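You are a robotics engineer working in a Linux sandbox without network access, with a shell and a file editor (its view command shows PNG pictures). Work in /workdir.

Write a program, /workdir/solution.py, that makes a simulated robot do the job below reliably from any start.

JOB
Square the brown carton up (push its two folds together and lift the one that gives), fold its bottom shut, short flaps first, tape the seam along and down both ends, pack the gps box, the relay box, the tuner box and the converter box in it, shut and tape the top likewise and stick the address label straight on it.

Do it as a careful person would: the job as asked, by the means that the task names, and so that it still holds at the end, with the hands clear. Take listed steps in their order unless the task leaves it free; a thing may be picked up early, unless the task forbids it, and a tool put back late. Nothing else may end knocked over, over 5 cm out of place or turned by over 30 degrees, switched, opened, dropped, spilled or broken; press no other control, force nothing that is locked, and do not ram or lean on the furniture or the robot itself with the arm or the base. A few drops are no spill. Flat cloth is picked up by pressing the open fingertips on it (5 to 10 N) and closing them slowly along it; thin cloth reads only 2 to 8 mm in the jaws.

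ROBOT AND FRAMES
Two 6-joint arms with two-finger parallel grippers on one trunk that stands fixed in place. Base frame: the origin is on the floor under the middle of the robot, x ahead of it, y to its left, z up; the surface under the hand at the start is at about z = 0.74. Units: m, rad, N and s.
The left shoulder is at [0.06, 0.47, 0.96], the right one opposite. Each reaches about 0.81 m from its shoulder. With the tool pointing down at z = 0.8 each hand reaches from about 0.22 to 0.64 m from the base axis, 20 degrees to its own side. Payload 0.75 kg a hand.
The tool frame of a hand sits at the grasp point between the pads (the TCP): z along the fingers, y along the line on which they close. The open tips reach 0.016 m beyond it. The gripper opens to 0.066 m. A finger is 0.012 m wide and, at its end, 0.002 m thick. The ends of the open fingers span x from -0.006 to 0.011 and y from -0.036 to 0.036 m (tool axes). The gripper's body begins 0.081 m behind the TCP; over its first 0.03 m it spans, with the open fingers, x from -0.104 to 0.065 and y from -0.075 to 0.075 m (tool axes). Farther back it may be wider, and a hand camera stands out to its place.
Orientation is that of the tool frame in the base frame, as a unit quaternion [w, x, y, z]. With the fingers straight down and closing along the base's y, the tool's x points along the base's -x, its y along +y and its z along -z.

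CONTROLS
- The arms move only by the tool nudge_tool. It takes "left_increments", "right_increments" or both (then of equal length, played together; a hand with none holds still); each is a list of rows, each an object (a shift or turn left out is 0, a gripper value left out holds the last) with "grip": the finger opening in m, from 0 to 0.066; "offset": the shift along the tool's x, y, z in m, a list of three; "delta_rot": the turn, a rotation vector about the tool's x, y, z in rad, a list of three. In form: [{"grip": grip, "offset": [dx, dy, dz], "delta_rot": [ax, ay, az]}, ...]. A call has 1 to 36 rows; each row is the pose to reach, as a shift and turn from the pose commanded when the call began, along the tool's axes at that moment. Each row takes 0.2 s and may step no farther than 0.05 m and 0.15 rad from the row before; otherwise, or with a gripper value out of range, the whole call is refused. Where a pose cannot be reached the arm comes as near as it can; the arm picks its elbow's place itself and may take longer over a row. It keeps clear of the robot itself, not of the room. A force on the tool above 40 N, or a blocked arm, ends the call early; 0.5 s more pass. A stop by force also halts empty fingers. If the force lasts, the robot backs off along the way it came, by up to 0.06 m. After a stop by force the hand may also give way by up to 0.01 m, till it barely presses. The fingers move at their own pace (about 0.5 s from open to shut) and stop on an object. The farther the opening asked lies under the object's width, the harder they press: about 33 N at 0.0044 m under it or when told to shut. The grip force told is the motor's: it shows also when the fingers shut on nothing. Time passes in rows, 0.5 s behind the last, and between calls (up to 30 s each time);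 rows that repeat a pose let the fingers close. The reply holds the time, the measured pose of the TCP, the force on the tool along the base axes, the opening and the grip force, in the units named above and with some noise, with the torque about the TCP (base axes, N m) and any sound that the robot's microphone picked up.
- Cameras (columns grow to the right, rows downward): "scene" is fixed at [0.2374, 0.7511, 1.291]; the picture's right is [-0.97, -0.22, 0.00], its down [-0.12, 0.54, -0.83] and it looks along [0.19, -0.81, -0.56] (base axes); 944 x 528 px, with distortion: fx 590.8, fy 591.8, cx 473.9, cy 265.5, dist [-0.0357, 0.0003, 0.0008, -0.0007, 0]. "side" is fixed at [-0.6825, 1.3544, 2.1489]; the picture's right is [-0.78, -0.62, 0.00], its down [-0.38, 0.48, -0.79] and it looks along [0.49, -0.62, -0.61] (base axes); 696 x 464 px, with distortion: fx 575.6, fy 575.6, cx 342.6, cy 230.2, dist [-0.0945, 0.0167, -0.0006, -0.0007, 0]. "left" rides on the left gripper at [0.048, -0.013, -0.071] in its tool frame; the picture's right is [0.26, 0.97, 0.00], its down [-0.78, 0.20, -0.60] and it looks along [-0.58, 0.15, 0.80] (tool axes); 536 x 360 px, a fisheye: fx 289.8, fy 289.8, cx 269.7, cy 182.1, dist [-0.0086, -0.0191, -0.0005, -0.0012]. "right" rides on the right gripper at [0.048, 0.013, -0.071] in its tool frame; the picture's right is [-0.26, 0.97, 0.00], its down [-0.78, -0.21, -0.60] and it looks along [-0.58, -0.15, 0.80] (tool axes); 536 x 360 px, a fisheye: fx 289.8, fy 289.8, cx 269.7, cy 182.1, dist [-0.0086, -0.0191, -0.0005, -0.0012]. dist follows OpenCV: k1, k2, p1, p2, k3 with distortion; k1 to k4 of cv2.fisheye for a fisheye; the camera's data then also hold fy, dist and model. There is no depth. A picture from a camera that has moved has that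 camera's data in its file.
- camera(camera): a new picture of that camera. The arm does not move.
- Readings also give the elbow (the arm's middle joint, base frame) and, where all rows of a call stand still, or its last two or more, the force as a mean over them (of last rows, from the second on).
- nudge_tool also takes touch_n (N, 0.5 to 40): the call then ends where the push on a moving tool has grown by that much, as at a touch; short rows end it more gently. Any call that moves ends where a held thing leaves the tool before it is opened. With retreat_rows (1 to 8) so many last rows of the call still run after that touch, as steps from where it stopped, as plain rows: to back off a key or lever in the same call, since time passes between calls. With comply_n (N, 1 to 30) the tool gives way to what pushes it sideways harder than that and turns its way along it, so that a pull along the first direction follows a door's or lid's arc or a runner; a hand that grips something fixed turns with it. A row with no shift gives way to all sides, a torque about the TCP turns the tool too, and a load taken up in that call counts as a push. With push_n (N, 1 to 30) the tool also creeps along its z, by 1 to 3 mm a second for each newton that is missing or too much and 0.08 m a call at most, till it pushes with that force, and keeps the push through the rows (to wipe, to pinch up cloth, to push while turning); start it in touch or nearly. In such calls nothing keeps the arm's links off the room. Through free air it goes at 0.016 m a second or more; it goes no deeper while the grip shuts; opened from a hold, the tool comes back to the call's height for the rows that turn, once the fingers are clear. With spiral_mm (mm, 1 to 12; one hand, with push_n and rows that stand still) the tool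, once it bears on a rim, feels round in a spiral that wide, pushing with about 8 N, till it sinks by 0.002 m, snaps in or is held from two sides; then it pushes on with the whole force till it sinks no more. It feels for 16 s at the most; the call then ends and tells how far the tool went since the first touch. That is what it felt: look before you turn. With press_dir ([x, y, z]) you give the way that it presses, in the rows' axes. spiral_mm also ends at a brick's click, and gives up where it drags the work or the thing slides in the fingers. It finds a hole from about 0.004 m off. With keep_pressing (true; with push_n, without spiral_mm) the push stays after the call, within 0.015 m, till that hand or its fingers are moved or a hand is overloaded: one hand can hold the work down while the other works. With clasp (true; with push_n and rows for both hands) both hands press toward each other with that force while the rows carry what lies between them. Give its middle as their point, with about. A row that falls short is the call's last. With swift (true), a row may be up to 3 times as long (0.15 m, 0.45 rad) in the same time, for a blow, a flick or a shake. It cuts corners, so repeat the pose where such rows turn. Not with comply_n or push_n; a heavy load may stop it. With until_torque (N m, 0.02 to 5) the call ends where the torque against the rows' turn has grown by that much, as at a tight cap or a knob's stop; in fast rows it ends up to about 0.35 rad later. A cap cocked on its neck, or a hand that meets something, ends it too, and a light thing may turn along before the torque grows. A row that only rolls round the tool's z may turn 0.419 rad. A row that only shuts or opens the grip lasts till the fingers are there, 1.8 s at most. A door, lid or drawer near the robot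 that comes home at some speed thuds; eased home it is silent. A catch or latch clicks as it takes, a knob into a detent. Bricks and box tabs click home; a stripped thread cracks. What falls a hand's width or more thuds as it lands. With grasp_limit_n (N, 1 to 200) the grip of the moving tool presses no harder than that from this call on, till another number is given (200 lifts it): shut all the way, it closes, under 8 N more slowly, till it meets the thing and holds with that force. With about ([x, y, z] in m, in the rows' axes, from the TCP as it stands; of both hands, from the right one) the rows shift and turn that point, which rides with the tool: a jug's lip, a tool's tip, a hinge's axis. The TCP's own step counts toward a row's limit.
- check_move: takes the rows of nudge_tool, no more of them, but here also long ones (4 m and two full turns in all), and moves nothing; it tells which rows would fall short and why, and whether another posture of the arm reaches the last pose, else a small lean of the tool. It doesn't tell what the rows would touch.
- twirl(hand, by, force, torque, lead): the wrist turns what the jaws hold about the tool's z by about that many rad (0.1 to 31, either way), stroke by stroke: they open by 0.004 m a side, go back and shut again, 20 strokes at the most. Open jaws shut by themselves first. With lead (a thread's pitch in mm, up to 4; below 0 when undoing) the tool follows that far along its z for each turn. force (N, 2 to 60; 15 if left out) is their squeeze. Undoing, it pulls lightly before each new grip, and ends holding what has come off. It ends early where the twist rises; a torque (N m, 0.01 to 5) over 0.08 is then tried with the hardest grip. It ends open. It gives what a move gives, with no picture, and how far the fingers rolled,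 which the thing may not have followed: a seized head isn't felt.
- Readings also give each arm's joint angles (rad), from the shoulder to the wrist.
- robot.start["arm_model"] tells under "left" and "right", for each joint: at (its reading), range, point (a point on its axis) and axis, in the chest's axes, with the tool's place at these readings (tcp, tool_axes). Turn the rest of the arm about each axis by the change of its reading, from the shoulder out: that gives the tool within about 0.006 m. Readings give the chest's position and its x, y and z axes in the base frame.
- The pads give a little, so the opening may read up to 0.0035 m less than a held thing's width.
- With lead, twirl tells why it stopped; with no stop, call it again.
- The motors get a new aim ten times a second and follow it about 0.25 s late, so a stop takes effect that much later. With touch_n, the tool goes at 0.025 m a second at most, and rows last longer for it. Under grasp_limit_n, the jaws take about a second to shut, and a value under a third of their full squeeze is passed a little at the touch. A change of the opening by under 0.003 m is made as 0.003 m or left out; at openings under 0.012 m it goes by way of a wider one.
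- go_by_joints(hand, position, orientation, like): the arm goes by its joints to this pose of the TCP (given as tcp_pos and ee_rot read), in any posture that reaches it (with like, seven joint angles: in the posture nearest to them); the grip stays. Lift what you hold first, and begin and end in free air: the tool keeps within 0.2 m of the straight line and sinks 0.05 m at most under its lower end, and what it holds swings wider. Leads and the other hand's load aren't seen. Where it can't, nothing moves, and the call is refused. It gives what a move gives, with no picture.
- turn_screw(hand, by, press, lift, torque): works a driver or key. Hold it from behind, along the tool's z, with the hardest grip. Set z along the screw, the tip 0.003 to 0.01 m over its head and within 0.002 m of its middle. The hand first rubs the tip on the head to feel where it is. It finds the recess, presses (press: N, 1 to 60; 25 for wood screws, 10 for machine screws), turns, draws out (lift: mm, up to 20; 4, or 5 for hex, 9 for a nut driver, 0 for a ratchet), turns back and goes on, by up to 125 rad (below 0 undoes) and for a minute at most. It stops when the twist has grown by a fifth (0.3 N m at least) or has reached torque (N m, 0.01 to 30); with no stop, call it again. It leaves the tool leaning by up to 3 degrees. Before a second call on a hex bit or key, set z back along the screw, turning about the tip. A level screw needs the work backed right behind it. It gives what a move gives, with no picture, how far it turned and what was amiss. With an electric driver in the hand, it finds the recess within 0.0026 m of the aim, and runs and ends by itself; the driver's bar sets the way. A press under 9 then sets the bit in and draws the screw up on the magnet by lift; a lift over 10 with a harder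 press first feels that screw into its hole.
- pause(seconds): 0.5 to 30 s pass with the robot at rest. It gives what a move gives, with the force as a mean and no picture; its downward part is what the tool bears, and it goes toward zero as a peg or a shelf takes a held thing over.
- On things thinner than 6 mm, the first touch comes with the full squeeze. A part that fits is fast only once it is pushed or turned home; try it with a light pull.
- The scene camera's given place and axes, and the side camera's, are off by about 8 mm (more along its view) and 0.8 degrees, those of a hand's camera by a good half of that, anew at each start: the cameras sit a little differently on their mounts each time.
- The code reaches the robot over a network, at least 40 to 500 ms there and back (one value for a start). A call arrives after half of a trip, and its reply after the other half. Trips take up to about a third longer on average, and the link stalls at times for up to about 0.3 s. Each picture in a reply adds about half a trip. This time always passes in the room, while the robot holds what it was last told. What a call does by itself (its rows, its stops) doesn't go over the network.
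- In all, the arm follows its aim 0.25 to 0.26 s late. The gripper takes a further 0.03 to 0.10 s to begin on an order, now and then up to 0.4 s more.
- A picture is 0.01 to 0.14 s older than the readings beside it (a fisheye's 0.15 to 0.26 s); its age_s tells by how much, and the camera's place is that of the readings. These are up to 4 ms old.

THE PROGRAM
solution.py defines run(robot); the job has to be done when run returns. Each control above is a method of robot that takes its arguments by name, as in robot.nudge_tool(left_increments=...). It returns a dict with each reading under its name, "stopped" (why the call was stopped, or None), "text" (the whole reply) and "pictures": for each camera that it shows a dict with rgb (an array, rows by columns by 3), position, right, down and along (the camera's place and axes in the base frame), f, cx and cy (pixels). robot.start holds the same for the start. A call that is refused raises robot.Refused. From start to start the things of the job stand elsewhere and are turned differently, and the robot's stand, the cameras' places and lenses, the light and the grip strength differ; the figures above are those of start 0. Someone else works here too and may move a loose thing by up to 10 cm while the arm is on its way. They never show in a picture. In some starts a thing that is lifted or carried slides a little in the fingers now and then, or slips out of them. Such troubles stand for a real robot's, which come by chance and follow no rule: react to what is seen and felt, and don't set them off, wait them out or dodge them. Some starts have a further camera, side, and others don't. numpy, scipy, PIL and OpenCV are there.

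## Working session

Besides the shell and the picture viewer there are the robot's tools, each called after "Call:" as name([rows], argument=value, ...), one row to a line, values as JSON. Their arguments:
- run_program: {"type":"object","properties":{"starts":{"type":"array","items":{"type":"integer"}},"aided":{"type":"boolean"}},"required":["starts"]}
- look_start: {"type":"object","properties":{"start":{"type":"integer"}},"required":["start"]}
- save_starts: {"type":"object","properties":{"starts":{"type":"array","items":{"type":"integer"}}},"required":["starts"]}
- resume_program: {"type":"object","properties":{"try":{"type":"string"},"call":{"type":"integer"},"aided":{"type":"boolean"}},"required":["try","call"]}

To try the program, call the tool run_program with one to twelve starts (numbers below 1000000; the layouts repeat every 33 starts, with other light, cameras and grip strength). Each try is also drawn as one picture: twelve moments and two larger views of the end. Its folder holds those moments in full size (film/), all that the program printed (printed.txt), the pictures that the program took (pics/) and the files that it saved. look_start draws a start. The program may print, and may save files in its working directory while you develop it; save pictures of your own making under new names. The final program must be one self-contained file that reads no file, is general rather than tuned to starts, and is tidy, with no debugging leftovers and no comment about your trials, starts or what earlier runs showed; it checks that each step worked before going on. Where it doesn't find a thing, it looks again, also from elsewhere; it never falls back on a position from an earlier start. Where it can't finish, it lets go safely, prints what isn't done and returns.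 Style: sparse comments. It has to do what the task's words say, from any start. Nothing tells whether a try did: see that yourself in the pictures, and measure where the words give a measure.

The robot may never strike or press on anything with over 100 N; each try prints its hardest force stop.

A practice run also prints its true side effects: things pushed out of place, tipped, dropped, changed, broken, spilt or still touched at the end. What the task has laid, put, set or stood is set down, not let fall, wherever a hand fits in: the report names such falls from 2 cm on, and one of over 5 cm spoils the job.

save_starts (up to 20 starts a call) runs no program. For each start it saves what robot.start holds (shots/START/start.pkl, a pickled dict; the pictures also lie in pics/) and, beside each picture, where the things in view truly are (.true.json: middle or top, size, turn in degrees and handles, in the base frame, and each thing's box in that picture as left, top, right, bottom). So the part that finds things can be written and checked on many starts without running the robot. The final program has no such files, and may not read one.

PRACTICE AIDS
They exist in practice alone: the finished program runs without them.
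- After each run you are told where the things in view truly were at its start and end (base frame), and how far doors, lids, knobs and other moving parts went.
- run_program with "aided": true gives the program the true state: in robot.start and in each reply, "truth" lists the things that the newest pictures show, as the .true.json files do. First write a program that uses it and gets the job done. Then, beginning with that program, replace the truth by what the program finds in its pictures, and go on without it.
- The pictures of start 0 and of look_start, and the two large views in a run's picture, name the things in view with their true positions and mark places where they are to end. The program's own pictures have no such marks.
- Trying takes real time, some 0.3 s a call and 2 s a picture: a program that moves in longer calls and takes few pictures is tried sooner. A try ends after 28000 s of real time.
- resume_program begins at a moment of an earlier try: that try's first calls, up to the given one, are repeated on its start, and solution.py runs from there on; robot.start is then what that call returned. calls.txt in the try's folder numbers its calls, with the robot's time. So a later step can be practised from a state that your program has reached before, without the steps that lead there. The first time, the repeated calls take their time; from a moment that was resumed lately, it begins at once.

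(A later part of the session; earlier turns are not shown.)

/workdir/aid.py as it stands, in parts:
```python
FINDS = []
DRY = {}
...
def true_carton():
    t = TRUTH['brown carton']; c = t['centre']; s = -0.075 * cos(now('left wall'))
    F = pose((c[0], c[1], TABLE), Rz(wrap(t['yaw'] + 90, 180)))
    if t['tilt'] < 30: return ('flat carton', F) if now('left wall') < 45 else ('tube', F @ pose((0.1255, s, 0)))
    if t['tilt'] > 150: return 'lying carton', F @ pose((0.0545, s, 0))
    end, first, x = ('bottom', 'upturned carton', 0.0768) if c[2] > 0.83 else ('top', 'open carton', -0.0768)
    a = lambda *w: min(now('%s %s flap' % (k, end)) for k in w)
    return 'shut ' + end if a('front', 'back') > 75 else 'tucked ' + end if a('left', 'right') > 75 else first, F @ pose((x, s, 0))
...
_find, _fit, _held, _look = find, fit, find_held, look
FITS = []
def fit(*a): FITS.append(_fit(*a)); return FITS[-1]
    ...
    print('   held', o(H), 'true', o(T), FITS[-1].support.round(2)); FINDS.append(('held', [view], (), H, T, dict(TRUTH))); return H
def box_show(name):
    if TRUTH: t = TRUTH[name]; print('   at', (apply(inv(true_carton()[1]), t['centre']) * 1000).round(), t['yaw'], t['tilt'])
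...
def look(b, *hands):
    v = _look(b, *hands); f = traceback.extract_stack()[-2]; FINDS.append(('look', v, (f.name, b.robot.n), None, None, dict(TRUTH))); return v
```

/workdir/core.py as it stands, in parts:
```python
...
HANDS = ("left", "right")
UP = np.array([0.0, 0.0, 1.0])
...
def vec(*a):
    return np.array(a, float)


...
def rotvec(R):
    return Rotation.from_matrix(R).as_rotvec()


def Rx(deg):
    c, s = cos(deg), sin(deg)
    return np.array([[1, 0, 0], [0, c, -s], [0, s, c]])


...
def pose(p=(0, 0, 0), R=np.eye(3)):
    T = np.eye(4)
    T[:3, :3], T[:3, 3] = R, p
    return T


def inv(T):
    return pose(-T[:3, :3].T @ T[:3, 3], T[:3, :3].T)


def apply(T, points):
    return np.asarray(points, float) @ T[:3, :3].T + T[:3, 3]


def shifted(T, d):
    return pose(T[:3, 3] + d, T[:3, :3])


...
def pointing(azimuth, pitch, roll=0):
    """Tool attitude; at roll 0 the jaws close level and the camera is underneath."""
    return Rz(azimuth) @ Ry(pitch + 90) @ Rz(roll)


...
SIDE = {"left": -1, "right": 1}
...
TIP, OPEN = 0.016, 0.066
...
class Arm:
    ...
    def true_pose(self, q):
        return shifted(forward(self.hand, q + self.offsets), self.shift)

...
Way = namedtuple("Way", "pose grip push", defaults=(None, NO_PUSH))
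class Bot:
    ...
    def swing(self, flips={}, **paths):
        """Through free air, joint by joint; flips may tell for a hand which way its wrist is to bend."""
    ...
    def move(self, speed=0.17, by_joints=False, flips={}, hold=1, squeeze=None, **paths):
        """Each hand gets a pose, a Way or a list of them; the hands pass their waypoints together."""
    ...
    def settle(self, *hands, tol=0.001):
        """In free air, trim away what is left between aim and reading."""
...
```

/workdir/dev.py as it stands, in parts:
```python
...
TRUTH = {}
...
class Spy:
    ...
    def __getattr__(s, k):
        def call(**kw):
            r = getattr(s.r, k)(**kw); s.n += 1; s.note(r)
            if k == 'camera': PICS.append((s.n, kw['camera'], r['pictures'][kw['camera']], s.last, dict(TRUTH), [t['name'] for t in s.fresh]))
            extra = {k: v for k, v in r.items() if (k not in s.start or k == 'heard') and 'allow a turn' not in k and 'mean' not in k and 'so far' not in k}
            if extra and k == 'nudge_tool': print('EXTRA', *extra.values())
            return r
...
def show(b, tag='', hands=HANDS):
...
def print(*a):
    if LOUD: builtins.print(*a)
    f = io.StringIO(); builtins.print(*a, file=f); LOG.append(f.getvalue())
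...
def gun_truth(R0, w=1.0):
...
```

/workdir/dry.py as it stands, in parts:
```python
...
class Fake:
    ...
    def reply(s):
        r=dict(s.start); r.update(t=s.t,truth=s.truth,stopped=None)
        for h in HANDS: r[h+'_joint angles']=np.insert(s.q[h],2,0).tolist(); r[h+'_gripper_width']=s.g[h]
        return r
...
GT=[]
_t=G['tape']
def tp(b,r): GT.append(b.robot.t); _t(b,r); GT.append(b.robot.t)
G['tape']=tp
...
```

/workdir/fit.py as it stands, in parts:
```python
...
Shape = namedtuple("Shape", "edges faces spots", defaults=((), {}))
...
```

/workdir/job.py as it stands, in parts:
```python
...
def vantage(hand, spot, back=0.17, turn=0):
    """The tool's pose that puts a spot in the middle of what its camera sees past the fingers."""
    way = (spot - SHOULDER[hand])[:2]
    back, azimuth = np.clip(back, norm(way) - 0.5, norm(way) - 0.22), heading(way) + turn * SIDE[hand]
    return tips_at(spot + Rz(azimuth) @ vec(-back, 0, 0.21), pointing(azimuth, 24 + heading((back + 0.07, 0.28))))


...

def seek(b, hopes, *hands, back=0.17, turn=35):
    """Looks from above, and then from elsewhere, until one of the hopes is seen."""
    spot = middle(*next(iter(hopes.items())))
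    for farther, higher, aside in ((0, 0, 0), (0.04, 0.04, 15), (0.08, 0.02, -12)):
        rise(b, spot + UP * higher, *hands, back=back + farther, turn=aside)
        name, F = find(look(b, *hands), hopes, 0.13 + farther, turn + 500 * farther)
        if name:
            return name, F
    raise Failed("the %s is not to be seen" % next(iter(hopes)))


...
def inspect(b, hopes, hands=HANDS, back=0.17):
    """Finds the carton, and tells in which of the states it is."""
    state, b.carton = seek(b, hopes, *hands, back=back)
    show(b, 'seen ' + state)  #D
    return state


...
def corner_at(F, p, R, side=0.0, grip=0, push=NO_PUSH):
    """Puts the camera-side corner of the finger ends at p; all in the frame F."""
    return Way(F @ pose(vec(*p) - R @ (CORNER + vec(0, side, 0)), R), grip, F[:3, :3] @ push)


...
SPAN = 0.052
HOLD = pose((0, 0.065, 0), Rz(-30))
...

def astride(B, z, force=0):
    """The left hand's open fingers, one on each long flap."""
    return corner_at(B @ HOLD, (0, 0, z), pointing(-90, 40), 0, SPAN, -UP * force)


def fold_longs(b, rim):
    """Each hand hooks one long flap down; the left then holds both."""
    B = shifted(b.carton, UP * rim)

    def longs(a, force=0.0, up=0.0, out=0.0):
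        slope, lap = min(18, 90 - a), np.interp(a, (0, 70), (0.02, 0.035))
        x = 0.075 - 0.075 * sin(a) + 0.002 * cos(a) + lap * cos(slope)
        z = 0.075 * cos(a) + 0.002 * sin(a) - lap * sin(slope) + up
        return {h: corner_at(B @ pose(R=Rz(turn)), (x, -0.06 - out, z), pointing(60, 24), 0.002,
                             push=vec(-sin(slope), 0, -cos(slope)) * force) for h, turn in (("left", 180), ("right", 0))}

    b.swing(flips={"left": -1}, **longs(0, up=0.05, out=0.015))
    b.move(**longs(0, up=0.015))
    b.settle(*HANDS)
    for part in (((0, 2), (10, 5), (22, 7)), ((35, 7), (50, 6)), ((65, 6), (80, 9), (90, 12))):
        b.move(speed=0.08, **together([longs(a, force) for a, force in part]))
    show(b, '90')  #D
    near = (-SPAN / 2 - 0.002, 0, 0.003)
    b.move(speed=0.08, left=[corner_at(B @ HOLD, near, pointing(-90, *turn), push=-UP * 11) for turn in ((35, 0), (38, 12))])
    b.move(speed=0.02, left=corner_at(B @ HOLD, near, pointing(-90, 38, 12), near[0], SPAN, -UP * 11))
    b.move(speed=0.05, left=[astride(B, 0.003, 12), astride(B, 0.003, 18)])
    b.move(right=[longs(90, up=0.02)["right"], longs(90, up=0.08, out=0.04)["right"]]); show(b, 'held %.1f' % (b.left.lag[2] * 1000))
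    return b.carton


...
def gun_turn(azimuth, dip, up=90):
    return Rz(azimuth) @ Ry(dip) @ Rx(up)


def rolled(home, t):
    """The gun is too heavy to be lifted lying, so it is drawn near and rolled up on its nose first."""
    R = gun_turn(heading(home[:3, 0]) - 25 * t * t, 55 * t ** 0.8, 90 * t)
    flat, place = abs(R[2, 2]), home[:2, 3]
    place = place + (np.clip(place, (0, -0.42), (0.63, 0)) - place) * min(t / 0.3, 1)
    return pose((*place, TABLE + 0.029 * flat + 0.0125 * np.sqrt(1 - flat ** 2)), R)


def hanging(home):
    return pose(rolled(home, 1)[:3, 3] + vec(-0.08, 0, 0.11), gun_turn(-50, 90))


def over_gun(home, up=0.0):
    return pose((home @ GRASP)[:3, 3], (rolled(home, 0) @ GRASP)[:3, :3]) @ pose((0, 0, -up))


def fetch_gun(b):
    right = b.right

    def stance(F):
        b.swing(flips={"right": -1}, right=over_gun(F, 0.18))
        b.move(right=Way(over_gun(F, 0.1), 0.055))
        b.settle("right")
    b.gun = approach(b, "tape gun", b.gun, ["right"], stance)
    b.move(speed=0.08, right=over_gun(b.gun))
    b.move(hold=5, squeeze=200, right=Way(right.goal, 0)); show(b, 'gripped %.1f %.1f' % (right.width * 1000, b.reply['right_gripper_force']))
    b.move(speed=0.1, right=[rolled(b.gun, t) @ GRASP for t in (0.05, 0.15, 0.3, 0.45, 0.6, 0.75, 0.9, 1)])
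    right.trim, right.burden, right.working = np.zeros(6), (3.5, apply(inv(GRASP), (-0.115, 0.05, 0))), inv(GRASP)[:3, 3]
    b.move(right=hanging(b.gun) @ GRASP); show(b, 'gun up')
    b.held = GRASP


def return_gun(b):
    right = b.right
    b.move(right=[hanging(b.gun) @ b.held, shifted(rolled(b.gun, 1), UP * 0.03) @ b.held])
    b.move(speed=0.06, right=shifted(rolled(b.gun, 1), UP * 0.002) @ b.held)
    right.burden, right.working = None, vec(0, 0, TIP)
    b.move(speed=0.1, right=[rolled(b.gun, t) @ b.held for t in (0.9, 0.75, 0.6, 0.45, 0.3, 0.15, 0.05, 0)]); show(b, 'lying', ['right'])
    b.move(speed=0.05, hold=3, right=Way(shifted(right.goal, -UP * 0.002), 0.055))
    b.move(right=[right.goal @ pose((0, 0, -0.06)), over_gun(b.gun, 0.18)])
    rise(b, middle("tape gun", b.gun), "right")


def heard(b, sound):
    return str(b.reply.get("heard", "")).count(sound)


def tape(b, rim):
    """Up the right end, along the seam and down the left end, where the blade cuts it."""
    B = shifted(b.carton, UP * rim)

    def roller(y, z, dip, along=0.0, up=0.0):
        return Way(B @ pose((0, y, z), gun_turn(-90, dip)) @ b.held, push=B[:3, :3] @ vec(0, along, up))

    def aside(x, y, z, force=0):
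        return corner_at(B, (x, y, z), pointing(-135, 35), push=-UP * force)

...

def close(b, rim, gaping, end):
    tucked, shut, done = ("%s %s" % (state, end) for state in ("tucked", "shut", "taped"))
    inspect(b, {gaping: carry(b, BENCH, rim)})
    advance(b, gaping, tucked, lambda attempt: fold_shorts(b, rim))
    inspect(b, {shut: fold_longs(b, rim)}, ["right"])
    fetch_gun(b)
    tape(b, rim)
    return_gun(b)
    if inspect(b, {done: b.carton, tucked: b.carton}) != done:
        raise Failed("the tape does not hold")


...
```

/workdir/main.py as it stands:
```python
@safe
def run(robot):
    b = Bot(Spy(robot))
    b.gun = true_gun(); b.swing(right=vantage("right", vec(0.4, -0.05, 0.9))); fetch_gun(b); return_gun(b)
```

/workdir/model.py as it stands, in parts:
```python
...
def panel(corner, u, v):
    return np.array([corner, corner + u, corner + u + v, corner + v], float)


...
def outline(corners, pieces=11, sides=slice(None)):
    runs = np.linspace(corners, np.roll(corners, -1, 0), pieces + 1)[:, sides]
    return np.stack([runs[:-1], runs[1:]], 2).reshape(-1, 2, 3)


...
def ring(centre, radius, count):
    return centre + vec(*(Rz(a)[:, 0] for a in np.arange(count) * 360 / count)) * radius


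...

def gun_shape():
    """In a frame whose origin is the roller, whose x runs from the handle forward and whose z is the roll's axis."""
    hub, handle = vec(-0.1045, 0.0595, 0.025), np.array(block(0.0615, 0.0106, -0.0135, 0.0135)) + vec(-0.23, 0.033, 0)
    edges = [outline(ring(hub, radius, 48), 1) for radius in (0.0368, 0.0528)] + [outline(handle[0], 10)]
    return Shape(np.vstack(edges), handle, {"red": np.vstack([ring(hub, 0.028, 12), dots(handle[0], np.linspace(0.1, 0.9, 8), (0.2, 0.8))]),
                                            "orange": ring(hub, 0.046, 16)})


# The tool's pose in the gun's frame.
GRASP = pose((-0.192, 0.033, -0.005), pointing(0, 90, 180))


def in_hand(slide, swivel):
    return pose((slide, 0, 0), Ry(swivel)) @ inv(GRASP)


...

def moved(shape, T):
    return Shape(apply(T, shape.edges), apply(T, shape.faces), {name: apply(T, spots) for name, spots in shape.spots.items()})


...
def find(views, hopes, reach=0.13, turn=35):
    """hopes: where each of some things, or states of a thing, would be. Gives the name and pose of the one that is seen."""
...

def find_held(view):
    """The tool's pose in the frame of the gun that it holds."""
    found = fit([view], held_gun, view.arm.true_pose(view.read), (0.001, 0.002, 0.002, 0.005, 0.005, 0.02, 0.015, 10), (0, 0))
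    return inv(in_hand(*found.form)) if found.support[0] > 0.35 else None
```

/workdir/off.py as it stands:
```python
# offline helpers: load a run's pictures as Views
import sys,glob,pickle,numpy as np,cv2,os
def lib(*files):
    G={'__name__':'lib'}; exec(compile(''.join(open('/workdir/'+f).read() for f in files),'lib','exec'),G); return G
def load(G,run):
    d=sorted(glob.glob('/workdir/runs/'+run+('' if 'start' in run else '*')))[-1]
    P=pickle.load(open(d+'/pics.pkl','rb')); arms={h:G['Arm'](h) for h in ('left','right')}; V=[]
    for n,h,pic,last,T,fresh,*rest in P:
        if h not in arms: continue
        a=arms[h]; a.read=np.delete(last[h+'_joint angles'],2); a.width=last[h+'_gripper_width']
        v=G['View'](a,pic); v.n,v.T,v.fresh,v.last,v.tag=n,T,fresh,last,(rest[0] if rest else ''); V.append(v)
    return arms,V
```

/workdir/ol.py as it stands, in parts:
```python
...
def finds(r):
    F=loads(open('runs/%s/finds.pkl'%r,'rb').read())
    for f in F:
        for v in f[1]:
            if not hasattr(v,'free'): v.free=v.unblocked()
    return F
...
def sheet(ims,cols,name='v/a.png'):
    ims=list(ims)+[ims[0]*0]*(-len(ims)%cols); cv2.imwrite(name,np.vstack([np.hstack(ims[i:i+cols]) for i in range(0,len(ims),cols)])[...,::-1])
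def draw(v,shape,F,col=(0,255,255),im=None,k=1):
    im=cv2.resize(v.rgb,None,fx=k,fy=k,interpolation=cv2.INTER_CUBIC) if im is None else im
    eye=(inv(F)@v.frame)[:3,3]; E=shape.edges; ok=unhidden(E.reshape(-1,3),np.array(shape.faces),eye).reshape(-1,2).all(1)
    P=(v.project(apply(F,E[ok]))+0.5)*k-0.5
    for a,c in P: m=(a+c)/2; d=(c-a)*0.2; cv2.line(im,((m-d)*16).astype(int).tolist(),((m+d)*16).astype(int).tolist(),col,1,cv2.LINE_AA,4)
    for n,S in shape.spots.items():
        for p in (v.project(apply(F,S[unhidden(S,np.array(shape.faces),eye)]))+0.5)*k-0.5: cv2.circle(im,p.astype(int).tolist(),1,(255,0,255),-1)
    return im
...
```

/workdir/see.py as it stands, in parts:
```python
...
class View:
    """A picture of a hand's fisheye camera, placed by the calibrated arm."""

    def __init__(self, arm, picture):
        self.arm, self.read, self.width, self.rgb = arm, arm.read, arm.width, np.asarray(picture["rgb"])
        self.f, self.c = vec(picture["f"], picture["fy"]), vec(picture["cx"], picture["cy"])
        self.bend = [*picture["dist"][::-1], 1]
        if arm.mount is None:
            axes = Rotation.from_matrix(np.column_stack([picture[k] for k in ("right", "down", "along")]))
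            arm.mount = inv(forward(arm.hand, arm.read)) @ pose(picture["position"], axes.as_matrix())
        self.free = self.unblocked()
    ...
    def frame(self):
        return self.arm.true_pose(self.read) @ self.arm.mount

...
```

```bash
cd /workdir && python3 - <<'E'
s=open('job.py').read()
s=s.replace('''    return pose((home @ GRASP)[:3, 3], (rolled(home, 0) @ GRASP)[:3, :3]) @ pose((0, 0, -up))''','''    return home @ GRASP @ pose(R=Rx(min(80 * up, 8))) @ pose((0, 0, -up))''')
s=s.replace('''    b.move(speed=0.08, right=over_gun(b.gun))''','''    b.move(speed=0.08, right=[over_gun(b.gun, 0.04), over_gun(b.gun)])''')
s=s.replace('''right=[right.goal @ pose((0, 0, -0.06)), over_gun(b.gun, 0.18)]''','''right=[right.goal @ pose((0, 0, -0.03)), over_gun(b.gun, 0.1), over_gun(b.gun, 0.18)]''')
open('job.py','w').write(s)
E
./mk see.py cal.py fit.py model.py aid.py job.py main.py; LOW=-0.01 python3 dry.py $(seq 0 32) 2>&1 | grep -B1 "^  " | sed 's/.*fetch_gun//; s/ t[0-9].*//' | cut -c1-150 | head -12
```

```text
2
', '296,move', '318,leg', '186,follow', '181,need'] sol.Failed: the right hand cannot reach [ 0.491 -0.426  0.819] <- 
--
15
', '296,move', '318,leg', '186,follow', '181,need'] sol.Failed: the right hand cannot reach [ 0.347 -0.456  0.804] <- 
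```

```bash
cd /workdir
cp job.py job_132.py; python3 - <<'E'
s=open('job.py').read()
s=s.replace('55 * t ** 0.8, 90 * t)','66 * t ** 0.8, 8 + 82 * t)')
s=s.replace('''    return home @ GRASP @ pose(R=Rx(min(80 * up, 8))) @ pose((0, 0, -up))''','''    return home @ GRASP @ pose(R=Rx(8)) @ pose((0, 0, -up))''')
s=s.replace('''    b.move(speed=0.08, right=[over_gun(b.gun, 0.04), over_gun(b.gun)])''','''    b.move(speed=0.08, right=over_gun(b.gun))''')
s=s.replace('''right=[right.goal @ pose((0, 0, -0.03)), over_gun(b.gun, 0.1), over_gun(b.gun, 0.18)]''','''right=[right.goal @ pose((0, 0, -0.06)), over_gun(b.gun, 0.18)]''')
s=s.replace('''    right.trim, right.burden''','''    b.held = GRASP; gs(b, 'up', 0)  #D

    # Balanced on its roller in a loosened grip, the gun sets itself straight.
    b.move(hold=5, squeeze=4, right=right.at); gs(b, 'loose', 0)
    b.move(hold=4, squeeze=200, right=right.goal); gs(b, 'tight', 0)
    right.trim, right.burden''')
s=s.replace('''    b.move(right=hanging(b.gun) @ GRASP); show(b, 'gun up')
    b.held = GRASP
''','''    b.held = GRASP
    b.move(right=hanging(b.gun) @ GRASP); show(b, 'gun up')
''')
s=s.replace('''def astride(B, z, force=0):
    """The left hand's open fingers, one on each long flap."""
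    return corner_at(B @ HOLD, (0, 0, z), pointing(-90, 40), 0, SPAN, -UP * force)
''','''def astride(B, z, force=0):
    """The left hand's open fingers, one on each long flap, with its camera looking along the seam."""
    return corner_at(B, (0, 0.06, z), pointing(-102, 40), 0, SPAN, -UP * force)
''')
s=s.replace('''left=[astride(B, 0.003, 12), astride(B, 0.003, 18)])''','''left=[astride(B, 0.003, 12), astride(B, 0.003, 24)])''')
a=s.index('def tape(b, rim)'); e=s.index('def close(')
s=s[:a]+'''def sight(b, shut):
    """Sees how the seam runs and how far aside of it the roller is."""
    view, = look(b, "left")
    seen = find([view], {shut: b.carton}, 0.012, 4)[1]
    if seen is not None:
        D = inv(b.carton) @ seen
        b.carton = b.carton @ pose((D[0, 3], 0, 0), D[:3, :3])
    b.held = find_held(view, b.right.at, b.held)


def tape(b, rim, shut):
    """Up the right end, along the seam and down the left end, where the blade cuts it."""
    right = b.right

    def lid():
        return shifted(b.carton, UP * rim)

    def roller(y, z, dip, along=0.0, up=0.0):
        return Way(lid() @ pose((0, y, z), gun_turn(-90, dip)) @ b.held, push=lid()[:3, :3] @ vec(0, along, up))

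    def aside(x, y, z, force=0):
        return corner_at(lid(), (x, y, z), pointing(-135, 35), push=-UP * force)

    def stick(y, z, dip):
        """Presses harder until the tape is heard to take; harder than need be would twist the gun in the grip."""
        for force in (2.5, 4, 5.5, 7):
            b.move(speed=0.03, right=roller(y, z, dip, -force * np.sign(y))); say('stick %.1f' % force)
            if heard(b, "rip"):
                break
        return max(force, 4)

    def place():
        return apply(inv(lid()) @ right.at @ inv(b.held), (0, 0, 0))

    def say(t): gs(b, t + ' (%d,%d)' % tuple(place()[1:] * 1000), rim)  #D
    b.move(right=roller(-0.11, 0.045, 95)); say('hover')
    sight(b, shut)
    b.move(right=[roller(-0.15, 0.04, 120), roller(-0.14, -0.04, 144)])
    b.settle("right"); say('at')
    force = stick(-0.1245, -0.04, 144)
    b.move(speed=0.03, right=[roller(-0.1245, -0.04, 144, force, 3), roller(-0.1245, 0, 140, force, 4)]); say('up')
    b.move(speed=0.03, right=roller(-0.12, 0.024 - place()[2], 128, 3, 3)); say('edge')
    b.move(speed=0.05, right=[roller(-0.11, 0.03, 110), roller(-0.104, 0.024, 90)]); say('over')
    sight(b, shut)
    b.move(speed=0.04, right=roller(-0.104, 0.0145, 85, 0, -6)); say('land')
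    b.move(speed=0.05, right=roller(-0.05, 0.0145, 82, 1, -7)); say('quarter')
    b.move(speed=0.05, right=[roller(-0.005, 0.0145, 80, 1, -7), roller(-0.005, 0.0145, 80, 0, -10)]); say('along')
    sight(b, shut)

    # The roller holds the flaps while the left hand makes way and steadies the carton from the side.
    b.move(speed=0.05, left=[astride(lid(), 0.004), astride(lid(), 0.025)])
    b.move(left=[shifted(astride(lid(), 0.03).pose, lid()[:3, 1] * 0.02), aside(0.056, 0.07, 0.025)])
    b.move(speed=0.06, left=aside(0.056, 0.06, 0.003, 18))
    b.move(speed=0.05, right=[roller(0, 0.0145, 78, 1, -7), roller(0.103, 0.0145, 70, 1, -6)]); say('end')
    look(b, 'left')  #D
    b.move(speed=0.04, right=[roller(0.115, 0.0145, 65, 1, -3), roller(0.13, 0.025, 50), roller(0.14, 0.015, 25), roller(0.136, -0.003, 16)]); say('round')
    z, width, force = -0.003, right.width, stick(0.1245, -0.003, 16)
    for _ in range(7):
        depth = 0.004 + 13 * max(right.width - width, 0) - place()[2]
        if depth > 0.04:
            break
        z -= min(0.012, 0.044 - depth)
        dip = np.interp(rim + z, (0.065, 0.1, 0.14), (24, 16, 12))
        b.move(speed=0.02, right=roller(0.1245, z, dip, -force, -1)); say('down %d' % (depth * 1000))
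    look(b, 'left')  #D
    b.move(speed=0.04, right=[roller(0.13, z, dip), roller(0.14, -0.03, 50)])
    b.move(speed=0.1, right=[roller(0.16, -0.02, 55), roller(0.16, 0.07, 55)]); say('cut')
    b.move(right=[roller(0.05, 0.08, 70), roller(-0.14, 0.07, 90)], left=[aside(0.056, 0.06, 0.003), aside(0.07, 0.11, 0.08)])


'''+s[e:]
s=s.replace("    tape(b, rim)\n","    tape(b, rim, shut)\n")
open('job.py','w').write(s)

s=open('model.py').read()
a=s.index('def in_hand'); e=s.index('def moved')
s=s[:a]+'''def band_shape():
    """The tape on the roll and the roller, as it is seen from ahead on the seam."""
    roll, roller = ring(HUB, 0.0528, 24)[13:21], ring(0 * HUB, 0.0125, 8)[[6, 7]]
    band = np.vstack([roll[:-1], np.linspace(roll[-1], roller[0], 7), roller[1:]])
    return Shape(np.vstack([outline(band + UP * z, 1)[:-1] for z in (-0.0245, 0.0245)]), np.zeros((0, 4, 3)),
                 {"orange": np.vstack([band + UP * z for z in (-0.02, 0.02)])})


'''+s[e:]
s=s.replace('''def gun_shape():
    """In a frame whose origin is the roller, whose x runs from the handle forward and whose z is the roll's axis."""
    hub, handle = vec(-0.1045, 0.0595, 0.025), np.array''','''# The gun's frame: its origin is the roller, its x runs from the handle forward and its z is the roll's axis.
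HUB = vec(-0.1045, 0.0595, 0)
GRASP = pose((-0.192, 0.033, -0.005), pointing(0, 90, 180))


def gun_shape():
    hub, handle = HUB + UP * 0.025, np.array''')
s=s.replace('''# The tool's pose in the gun's frame.
GRASP = pose((-0.192, 0.033, -0.005), pointing(0, 90, 180))


''','')
a=s.index('def find_held')
s=s[:a]+'''def find_held(view, tool, held):
    """Corrects the tool's pose in the frame of the gun, which swivels in the grip, by a view from ahead."""
    facing = pose(R=np.roll(np.eye(3), -1, 0))
    gun = tool @ inv(held)
    found = fit([view], lambda: moved(band_shape(), inv(facing)), gun @ facing, (0.03, 0.012, 0.02, 0, 0, 0.15))
    if found.support.min() < 0.35:
        return held
    D = inv(gun) @ found.pose @ inv(facing)
    return inv(pose(D[:3, 3] * UP, D[:3, :3])) @ held
'''
open('model.py','w').write(s)

s=open('aid.py').read()
a=s.index('def find_held'); e=s.index('def box_show')
s=s[:a]+'''def find_held(view, tool, held):
    if DRY: return GRASP
    H = _held(view, tool, held); D = GRASP @ inv(H)
    print('   held %.1f sw %.1f' % (D[2, 3] * 1000, np.degrees(rotvec(D[:3, :3])[1])), FITS[-1].support.round(2)); FINDS.append(('held', [view], (tool, held), H, None, dict(TRUTH))); return H
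def gs(b, tag, rim):
    if DRY: return
    if not any(t['name'] == 'red tape gun' for t in b.robot.fresh): print('T', tag, b.reply.get('heard', '')); return
    B = shifted(true_carton()[1], UP * rim); t = TRUTH['brown carton']
    G = gun_truth((b.right.at @ inv(b.held))[:3, :3], 1); L = inv(B) @ G; D = inv(b.right.at @ inv(GRASP)) @ G; f = B[:3, :3].T @ b.right.force
    print('T', tag, '%d,%d,%d' % tuple((L[:3, 3] * 1000).round()), 'r%d,%d,%d' % tuple(np.degrees(rotvec(D[:3, :3])).round()), 'x%d' % (D[0, 3] * 1000), 'F%d,%d' % tuple(f[1:].round()),
          '' if t['tilt'] in (89, 90) else 't%d' % t['tilt'], 'w%.1f' % (b.right.width * 1000), b.reply.get('heard', ''))
'''+s[e:]
open('aid.py','w').write(s)
s=open('dry.py').read()
s=s.replace("def tp(b,r): GT.append(b.robot.t); _t(b,r);","def tp(b,*r): GT.append(b.robot.t); _t(b,*r);")
open('dry.py','w').write(s)
s=open('dev.py').read()
s=s.replace("if extra and k == 'nudge_tool': print","if extra and k == 'nudge_tool' and set(extra) != {'heard'} or 'thud' in str(extra): print")
open('dev.py','w').write(s)
E
cat > t7.py <<'E'
from ol import *
F=[f for f in finds('135_start23') if f[0]=='look']
for f in [F[0],F[4]]:
    v,r=f[1]; H=find_held(v,r.arm.true_pose(r.read),GRASP); D=GRASP@inv(H); print((D[:3,3]*1000).round(1),np.degrees(rotvec(D[:3,:3])).round(1))
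print(pose(R=np.roll(np.eye(3), -1, 0)))
E
python3 t7.py; ./go; LOW=-0.01 python3 dry.py 2 6 15 27 2>&1 | cut -c1-200 | head -12
```

```text
[-0.   0.   5.6] [-0.   0.1  0. ]
[ -0.   0. -16.] [0.  6.5 0. ]
[[0. 1. 0. 0.]
 [0. 0. 1. 0.]
 [1. 0. 0. 0.]
 [0. 0. 0. 1.]]
2 t820 l M14.1@43 q5 3.05@275 r M13.8@805 q5 2.99@369 ymin -0.58@234 gun 12.6 12.7
   DRY platform -14 t716 ['tape:1413'] <- gun up [381 t657] l14,-2
   DRY platform -12 t718 ['tape:1415'] <- gun up [381 t657] l14,-2
6 t823 l M13.0@426 q5 3.05@273 r M13.8@813 q5 2.99@368 ymin -0.51@19 gun 12.6 12.7
   DRY platform -14 t717 ['tape:1413'] <- gun up [381 t659] l14,-2
   DRY platform -12 t719 ['tape:1415'] <- gun up [381 t659] l14,-2
15 t822 l M13.7@508 q5 3.05@274 r M13.8@812 q5 2.99@369 ymin -0.58@233 gun 12.6 12.7
   DRY platform -14 t718 ['tape:1413'] <- gun up [380 t660] l14,-2
   DRY platform -12 t720 ['tape:1415'] <- gun up [380 t660] l14,-2
27 t823 l M12.9@507 q5 3.05@272 r M13.8@808 q5 2.99@366 ymin -0.55@231 gun 12.6 12.7
   DRY platform -14 t717 ['tape:1413'] <- gun up [379 t659] l14,-2
   DRY platform -12 t719 ['tape:1415'] <- gun up [379 t659] l14,-2
```

```bash
cd /workdir && sed -i 's/(0.065, 0.1, 0.14), (24, 16, 12))/(0.06, 0.1, 0.14), (27, 16, 12))/' job.py; grep -h "seen shut" runs/132_start{23,6,9}/log.txt | cut -c1-40; ./go 132_start23 131 'LOUD.append(1); fetch_gun(b); tape(b, BOTTOM, "shut bottom"); return_gun(b); inspect(b, {"taped bottom": b.carton, "tucked bottom": b.carton})'
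```

```text
seen shut bottom [133 t286] l1,-4,2 F0,0
seen shut top [355 t740] l-1,-2,2 F-2,2,
seen shut bottom [133 t262] l2,-2,-1 F0,
seen shut bottom [145 t327] l0,-2,2 F0,1
```

```bash
cd /workdir && cat > x.py <<'E'
def exp(b, rim, end):
    b.move(speed=0.05, left=astride(shifted(b.carton, UP * rim), 0.003, 24))
    fetch_gun(b); tape(b, rim, 'shut ' + end); return_gun(b); inspect(b, {"taped " + end: b.carton, "tucked " + end: b.carton})
E
cat > tl <<'E'
#!/bin/bash
grep -E "^T |held |find (shut|taped)|thud|EXTRA|^\[" runs/$1_start$2/log.txt | sed 's/^T //; s/  */ /g; s/rip/R/g; s/, R/R/g; s/ $//' | cut -c1-${W:-110} | tr '\n' ';' | cut -c1-${C:-3000}; echo
E
chmod +x tl; X=x.py ./go 132_start23 133 'exp(b, BOTTOM, "bottom")'
```

```text
(no output)
```

Call:
resume_program(try="132_start23", call=133, aided=true)

```text
start 23: the program ran to its end; ended at 428 s after 61 calls; force stops 0; side effects: none; picture: runs/136_start23/film.png
truly, at the start (base frame, m): brown carton middle [0.362, 0.028, 0.742], turned -66.0 degrees; gps box middle [0.419, 0.431, 0.76], turned -136.0 degrees; brown carton inside top [0.321, 0.01, 0.818], turned -66.0 degrees; relay box middle [0.36, 0.363, 0.757], turned -136.0 degrees; tuner box middle [0.507, 0.345, 0.756], turned -136.0 degrees; converter box middle [0.445, 0.275, 0.762], turned -136.0 degrees; address label middle [0.327, -0.485, 0.815], turned -113.0 degrees; brown carton back wall middle [0.423, -0.109, 0.751], turned to 178.0 degrees (shut 90.0, open 0.0); brown carton back bottom flap middle [0.342, -0.145, 0.751], turned to 0.0 degrees (shut 90.0, open 0.0); brown carton front bottom flap middle [0.281, -0.008, 0.742], turned to 0.0 degrees (shut 90.0, open 0.0); brown carton left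 wall middle [0.348, 0.06, 0.748], turned to 2.0 degrees (shut 90.0, open 0.0); brown carton left bottom flap middle [0.27, 0.026, 0.748], turned to 0.0 degrees (shut 90.0, open 0.0); black order tray middle [0.434, 0.351, 0.747], turned -136.0 degrees; brown carton left top flap middle [0.426, 0.094, 0.748], turned to 0.0 degrees (shut 90.0, open 0.0); brown carton back top flap middle [0.504, -0.073, 0.751], turned to 0.0 degrees (shut 90.0, open 0.0); brown carton front top flap middle [0.444, 0.064, 0.742], turned to 0.0 degrees (shut 90.0, open 0.0)
truly, at the end (base frame, m): brown carton middle [0.33, -0.103, 0.866], turned -45.0 degrees; gps box middle [0.419, 0.431, 0.76], turned -136.0 degrees; brown carton inside top [0.384, -0.049, 0.911], turned -45.0 degrees; relay box middle [0.36, 0.363, 0.757], turned -136.0 degrees; tuner box middle [0.507, 0.345, 0.756], turned -136.0 degrees; converter box middle [0.445, 0.275, 0.762], turned -136.0 degrees; address label middle [0.327, -0.485, 0.815], turned -113.0 degrees; brown carton left bottom flap middle [0.333, 0.001, 0.913], turned to 90.2 degrees (shut 90.0, open 0.0); brown carton front bottom flap middle [0.357, -0.076, 0.917], turned to 90.2 degrees (shut 90.0, open 0.0); brown carton left wall middle [0.306, 0.028, 0.866], turned to 87.9 degrees (shut 90.0, open 0.0); brown carton back bottom flap middle [0.415, -0.025, 0.917], turned to 90.3 degrees (shut 90.0, open 0.0); brown carton right bottom flap middle [0.439, -0.101, 0.913], turned to 90.7 degrees (shut 90.0, open 0.0); brown carton back wall middle [0.442, 0.002, 0.866], turned to 92.1 degrees (shut 90.0, open 0.0); brown carton right wall middle [0.465, -0.129, 0.866], turned to 87.9 degrees (shut 90.0, open 0.0); brown carton left top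 flap middle [0.306, 0.028, 0.782], turned to 0.0 degrees (shut 90.0, open 0.0); brown carton front top flap middle [0.331, -0.102, 0.778], turned to 1.7 degrees (shut 90.0, open 0.0)
truly, parts that move: brown carton back wall turns from 90 (shut) to 0 (open) degrees: 178 at the start, 45 to 178 on the way, 92.1 at the end; brown carton back bottom flap turns from 90 (shut) to 0 (open) degrees: 0 at the start, -0.8 to 90.4 on the way, 90.3 at the end; brown carton front bottom flap turns from 90 (shut) to 0 (open) degrees: 0 at the start, 0 to 90.4 on the way, 90.2 at the end; brown carton left wall turns from 90 (shut) to 0 (open) degrees: 2 at the start, 2 to 135 on the way, 87.9 at the end; brown carton left bottom flap turns from 90 (shut) to 0 (open) degrees: 0 at the start, -1.5 to 148.5 on the way, 90.2 at the end; brown carton left top flap turns from 90 (shut) to 0 (open) degrees: 0 at the start, 0 to 0 on the way, 0 at the end; brown carton back top flap turns from 90 (shut) to 0 (open) degrees: 0 at the start, -2.3 to 6.8 on the way, 1.9 at the end; brown carton front top flap turns from 90 (shut) to 0 (open) degrees: 0 at the start, -0.2 to 3.1 on the way, 1.7 at the end
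```

```bash
cd /workdir && ./tl 136 23
```

```text
up -92,-356,13 r-6,3,0 x-3 F-3,-3 w22.2;loose -94,-357,13 r-7,3,0 x-4 F1,0 w22.5;tight -94,-357,13 r-7,3,0 x-4 F0,-2 w22.2;hover (-107,45) 4,-107,46 r-10,2,0 x0 F1,-5 w22.2; find shut bottom: ok (672 .47 .89) err -4,-5,1 -0.2; held 1.1 sw 1.2 [0.84 0.63];at (-140,-38) 5,-138,-37 r-6,2,-1 x4 F2,-2 w22.2;stick 2.5 (-127,-40) 4,-126,-43 r-7,2,1 x6 F-5,-7 w22.2 R;up (-95,23) 20,-98,14 r-4,5,3 x7 F-1,-8 w22.2;edge (-96,19) 19,-98,14 r-4,5,2 x5 F-3,-6 w21.9;over (-102,21) 20,-104,21 r-1,7,1 x-1 F-2,-5 w21.9; find shut bottom: ok (835 .60 .89) err -4,-8,1 -0.4; held -14.9 sw 5.6 [0.77 0.67];land (-106,13) 4,-107,14 r-3,7,0 x-3 F-1,1 w21.9 R;quarter (-48,15) 4,-47,14 r-3,7,0 x-2 F-1,3 w21.9 R;along (-5,13) 1,-4,14 r-3,6,0 x-3 F-1,5 w21.9 R; find shut bottom: ok (667 .50 .76) err -3,-5,1 -0.6; held -13.2 sw 4.9 [0.53 0.7 ];end (120,6) -4,120,7 r-3,6,0 x-4 F-1,-3 w21.9 RR;round (137,-5) -1,137,-5 r-2,6,-1 x-7 F-5,-3 w21.9;stick 2.5 (124,-7) 0,125,-10 r-1,6,-1 x-7 F8,-8 w21.9;stick 4.0 (123,-7) -4,125,-11 r-1,4,-2 x-7 F4,-7 w21.9;stick 5.5 (120,-6) -6,126,-12 r0,4,-3 x-8 F5,-5 w22.2 R;down 14 (120,-20) -5,127,-31 r0,4,-4 x-9 F0,-2 w22.2 R;down 27 (120,-31) -7,127,-41 r0,3,-4 x-9 F1,-2 w22.2 R;down 39 (120,-34) -7,127,-44 r0,3,-4 x-9 F2,-2 w22.2;cut (163,67) -10,176,64 r-1,3,-4 x-8 F1,-7 w22.2 snap; find taped bottom: ok (1426 .51 .78 .74) (739 .33 .75) err -1,-7,1 -0.5;
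```

```bash
cd /workdir
python3 - <<'E'
from ol import *
F=[f for f in finds('136_start23') if f[0]=='look']
print([(len(f[1]),f[2]) for f in F])
sheet([f[1][0].rgb for f in F if f[2][0]=='tape']+[v.rgb for v in F[-1][1]],2)
E
```

```text
[(1, ('seek', 137)), (1, ('approach', 143)), (1, ('sight', 152)), (1, ('sight', 161)), (1, ('sight', 166)), (1, ('tape', 172)), (1, ('tape', 181)), (2, ('seek', 194))]
```

View /workdir/v/a.png

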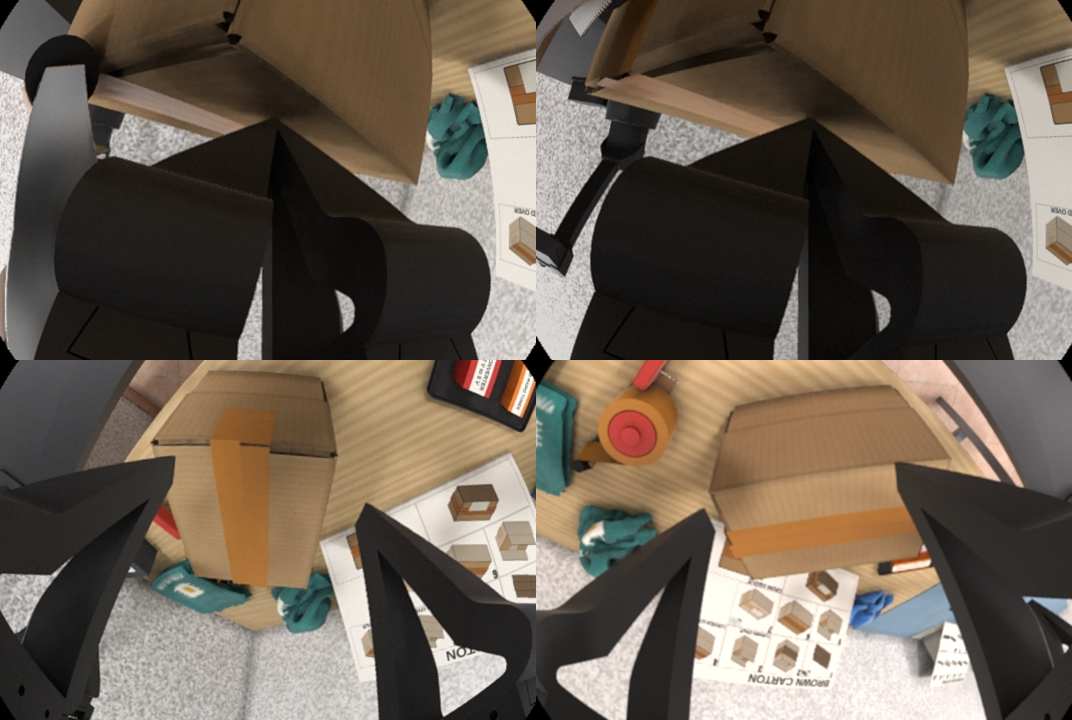

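```bash
cd /workdir && python3 - <<'E'
s=open('see.py').read()
s=s.replace('''    """A picture of a hand's fisheye camera, placed by the calibrated arm."""
''','''    """A picture of a hand's fisheye camera, placed by the calibrated arm in the frame `base`."""
    base = np.eye(4)
''').replace("return self.arm.true_pose(self.read) @ self.arm.mount","return inv(self.base) @ self.arm.true_pose(self.read) @ self.arm.mount")
open('see.py','w').write(s)
s=open('model.py').read()
a=s.index('def band_shape'); e=s.index('def moved')
s=s[:a]+'''def band_shape():
    """The gun as it is seen from ahead: the tape on its roll and its roller."""
    bands = [ring(HUB, 0.0528, 24), ring(0 * HUB, 0.0125, 6)]
    faces = [panel(a - UP * 0.03, c - a, UP * 0.06) for band in bands for a, c in zip(band, np.roll(band, -1, 0))]
    return Shape(np.vstack([outline(band + UP * z, 1) for band in bands for z in (-0.0245, 0.0245)]), faces,
                 {"orange": np.vstack([band + UP * z for band in bands for z in (-0.02, 0.02)])})


'''+s[e:]
a=s.index('def find_held')
s=s[:a]+'''def find_held(views, held):
    """Corrects the tool's pose in the frame of the gun, which sits askew in the grip; the views are in the tool's frame."""
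    facing = pose(R=np.roll(np.eye(3), -1, 0))
    found = fit(views, lambda: moved(band_shape(), inv(facing)), inv(held) @ facing,
                (0.03, 0.012, 0.012, 0, 0.25 * (len(views) > 1), 0.15))
    if found.support.min() < 0.35:
        return held
    D = held @ found.pose @ inv(facing)
    return inv(pose(D[:3, 3] * UP, D[:3, :3])) @ held
'''
open('model.py','w').write(s)
s=open('aid.py').read()
a=s.index('def find_held'); e=s.index('def gs(')
s=s[:a]+'''def find_held(views, held):
    if DRY: return GRASP
    H = _held(views, held); D = GRASP @ inv(H)
    print('   held %.1f r%.1f,%.1f' % (D[2, 3] * 1000, *np.degrees(rotvec(D[:3, :3])[:2])), FITS[-1].support.round(2)); FINDS.append(('held', views, (held,), H, None, dict(TRUTH))); return H
'''+s[e:]
open('aid.py','w').write(s)
s=open('job.py').read()
a=s.index('def sight'); e=s.index('def tape(')
s=s[:a]+'''def sight(b, shut, *ways):
    """With the right hand in each of these ways, sees how the seam runs and how the gun lies to it."""
    views = []
    for way in ways:
        b.move(speed=0.1, right=way)
        views += look(b, "left")
        seen = find(views[-1:], {shut: b.carton}, 0.012, 4)[1] if way is ways[0] else None
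        if seen is not None:
            D = inv(b.carton) @ seen
            b.carton = b.carton @ pose((D[0, 3], 0, 0), D[:3, :3])
        views[-1].base = b.right.at
    b.held = find_held(views, b.held)


'''+s[e:]
s=s.replace('''    b.move(hold=5, squeeze=4, right=right.at); gs(b, 'loose', 0)
    b.move(hold=4, squeeze=200, right=right.goal); gs(b, 'tight', 0)
''','').replace('''    b.held = GRASP; gs(b, 'up', 0)  #D

    # Balanced on its roller in a loosened grip, the gun sets itself straight.
''','').replace('66 * t ** 0.8','55 * t ** 0.8')
s=s.replace('''    b.move(right=roller(-0.11, 0.045, 95)); say('hover')
    sight(b, shut)
    b.move(right=[roller(-0.15, 0.04, 120), roller(-0.14, -0.04, 144)])
''','''    sight(b, shut, roller(-0.1, 0.05, 90), roller(-0.1, 0.125, 175)); say('hover')
    b.move(right=[roller(-0.15, 0.04, 150), roller(-0.14, -0.04, 144)])
''')
s=s.replace('''    b.move(speed=0.03, right=[roller(-0.1245, -0.04, 144, force, 3), roller(-0.1245, 0, 140, force, 4)]); say('up')
    b.move(speed=0.03, right=roller(-0.12, 0.024 - place()[2], 128, 3, 3)); say('edge')
    b.move(speed=0.05, right=[roller(-0.11, 0.03, 110), roller(-0.104, 0.024, 90)]); say('over')
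    sight(b, shut)
''','''    b.move(speed=0.03, right=roller(-0.1245, -0.025, 144, force, 1)); say('up')
    b.move(speed=0.03, right=roller(-0.1245, -0.008, 144, force, 1)); say('up')
    b.move(speed=0.03, right=roller(-0.12, 0.012 - place()[2], 130, 3, 1)); say('edge')
    sight(b, shut, [roller(-0.11, 0.028, 110), roller(-0.104, 0.024, 90)]); say('over')
''')
s=s.replace('''    b.move(speed=0.05, right=[roller(-0.005, 0.0145, 80, 1, -7), roller(-0.005, 0.0145, 80, 0, -10)]); say('along')
    sight(b, shut)
''','''    sight(b, shut, [roller(-0.005, 0.0145, 80, 0, -7), roller(-0.005, 0.0145, 80, 0, -10)]); say('along')
''').replace("82, 1, -7)","82, 0, -7)")
s=s.replace("[roller(0, 0.0145, 78, 1, -7), roller(0.103, 0.0145, 70, 1, -6)]","[roller(0, 0.0145, 78, 0, -7), roller(0.098, 0.0145, 72, 0, -6)]")
s=s.replace("roller(0.115, 0.0145, 65, 1, -3)","roller(0.112, 0.0145, 68, 0, -3)")
s=s.replace("    look(b, 'left')  #D\n","")
s=s.replace('''def seek(b, hopes,''','''def check_views(b):
    spot = apply(b.carton, (0, 0, 0.1))
    b.swing(flips=dict.fromkeys(HANDS, 1), **{h: Way(vantage(h, apply(b.carton, (0, -SIDE[h] * 0.05, b.rim - 0.03)), 0.17, t), OPEN) for h, t in (("left", 0), ("right", 50))})
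    look(b, *HANDS)


def seek(b, hopes,''')
open('job.py','w').write(s)
s=open('x.py').read()
open('x.py','w').write(s.rstrip()+'; b.rim = rim; check_views(b)\n')
E
X=x.py ./go 132_start23 133 'exp(b, BOTTOM, "bottom")'; LOW=-0.01 python3 dry.py 132_start23:133 | cut -c1-200;  X=x.py ./go 132_start23 355 'exp(b, TOP, "top")'; LOW=-0.01 python3 dry.py 132_start23:355 | cut -c1-200
```

```text
132_start23:133 t134 l M10.5@99 q5 2.94@64 r M13.0@92 q5 2.30@85 ymin -0.52@105 gun 13.0
132_start23:355 t128 l M11.1@94 q5 1.24@94 r M13.1@71 q5 2.13@82 ymin -0.52@99 gun 13.1
```

Call:
resume_program(try="132_start23", call=355, aided=true)

```text
start 23: the program ran to its end; ended at 782 s after 21 calls; force stops 0; side effects: pc carton back top is still touched; pc carton front top is still touched; pc gun is still touched; picture: runs/137_start23/film.png
truly, at the start (base frame, m): brown carton middle [0.362, 0.028, 0.742], turned -66.0 degrees; gps box middle [0.419, 0.431, 0.76], turned -136.0 degrees; brown carton inside top [0.321, 0.01, 0.818], turned -66.0 degrees; relay box middle [0.36, 0.363, 0.757], turned -136.0 degrees; tuner box middle [0.507, 0.345, 0.756], turned -136.0 degrees; converter box middle [0.445, 0.275, 0.762], turned -136.0 degrees; address label middle [0.327, -0.485, 0.815], turned -113.0 degrees; brown carton back wall middle [0.423, -0.109, 0.751], turned to 178.0 degrees (shut 90.0, open 0.0); brown carton back bottom flap middle [0.342, -0.145, 0.751], turned to 0.0 degrees (shut 90.0, open 0.0); brown carton front bottom flap middle [0.281, -0.008, 0.742], turned to 0.0 degrees (shut 90.0, open 0.0); brown carton left wall middle [0.348, 0.06, 0.748], turned to 2.0 degrees (shut 90.0, open 0.0); brown carton left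 bottom flap middle [0.27, 0.026, 0.748], turned to 0.0 degrees (shut 90.0, open 0.0); black order tray middle [0.434, 0.351, 0.747], turned -136.0 degrees; brown carton left top flap middle [0.426, 0.094, 0.748], turned to 0.0 degrees (shut 90.0, open 0.0); brown carton back top flap middle [0.504, -0.073, 0.751], turned to 0.0 degrees (shut 90.0, open 0.0); brown carton front top flap middle [0.444, 0.064, 0.742], turned to 0.0 degrees (shut 90.0, open 0.0)
truly, at the end (base frame, m): brown carton middle [0.447, 0.007, 0.792], turned -46.0 degrees; gps box middle [0.423, -0.024, 0.759], turned -135.0 degrees; relay box middle [0.368, 0.013, 0.76], turned -44.0 degrees; tuner box middle [0.446, -0.076, 0.759], turned -47.0 degrees; converter box middle [0.424, -0.022, 0.793], turned -45.0 degrees; address label middle [0.327, -0.485, 0.815], turned -113.0 degrees; brown carton left top flap middle [0.343, 0.005, 0.838], turned to 91.8 degrees (shut 90.0, open 0.0); brown carton front top flap middle [0.42, -0.02, 0.843], turned to 90.4 degrees (shut 90.0, open 0.0); red tape gun middle [0.572, -0.22, 0.929], turned 131.0 degrees; brown carton back top flap middle [0.368, -0.077, 0.843], turned to 90.4 degrees (shut 90.0, open 0.0); brown carton left wall middle [0.316, 0.031, 0.792], turned to 88.1 degrees (shut 90.0, open 0.0); brown carton left bottom flap middle [0.343, 0.005, 0.745], turned to 89.7 degrees (shut 90.0, open 0.0); brown carton back wall middle [0.34, -0.104, 0.792], turned to 91.9 degrees (shut 90.0, open 0.0); brown carton front bottom flap middle [0.42, -0.02, 0.742], turned to 90.0 degrees (shut 90.0, open 0.0); brown carton back bottom flap middle [0.368, -0.077, 0.742], turned to 90.1 degrees (shut 90.0, open 0.0); brown carton right wall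 middle [0.472, -0.129, 0.792], turned to 88.1 degrees (shut 90.0, open 0.0)
truly, parts that move: brown carton back wall turns from 90 (shut) to 0 (open) degrees: 178 at the start, 91.9 to 178 on the way, 91.9 at the end; brown carton back bottom flap turns from 90 (shut) to 0 (open) degrees: 0 at the start, 0 to 90.4 on the way, 90.1 at the end; brown carton front bottom flap turns from 90 (shut) to 0 (open) degrees: 0 at the start, 0 to 90.4 on the way, 90 at the end; brown carton left wall turns from 90 (shut) to 0 (open) degrees: 2 at the start, 2 to 88.1 on the way, 88.1 at the end; brown carton left bottom flap turns from 90 (shut) to 0 (open) degrees: 0 at the start, 0 to 90.7 on the way, 89.7 at the end; brown carton left top flap turns from 90 (shut) to 0 (open) degrees: 0 at the start, -0.5 to 149.2 on the way, 91.8 at the end; brown carton back top flap turns from 90 (shut) to 0 (open) degrees: 0 at the start, 0 to 90.4 on the way, 90.4 at the end; brown carton front top flap turns from 90 (shut) to 0 (open) degrees: 0 at the start, -1.6 to 90.4 on the way, 90.4 at the end
   held 3.9 r-8.7,-0.2 [0.47 0.56]
T hover (-100,123) 15,-102,119 r-2,3,1 x9 F3,-3  w21.9 
['442,run', '1610,run', '1606,exp', '1392,tape', '306,move', '267,play', '390,call'] Refused: row 6 steps farther than a row can; nothing moved
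```

```bash
cd /workdir && ./tl 137 23; python3 - <<'E'
from ol import *
F=finds('137_start23'); H=[f for f in F if f[0]=='held'][0]
sheet([draw(v,band_shape(),inv(H[3])) for v in H[1]]+[v.rgb for v in F[-1][1]],2)
E
```

```text
 find shut top: ok (688 .60 .88) err -1,-7,0 -0.8; held 3.9 r-8.7,-0.2 [0.47 0.56];hover (-100,123) 15,-102,119 r-2,3,1 x9 F3,-3 w21.9;['442,run', '1610,run', '1606,exp', '1392,tape', '306,move', '267,play', '390,call'] Refused: row 6 steps fart;
```

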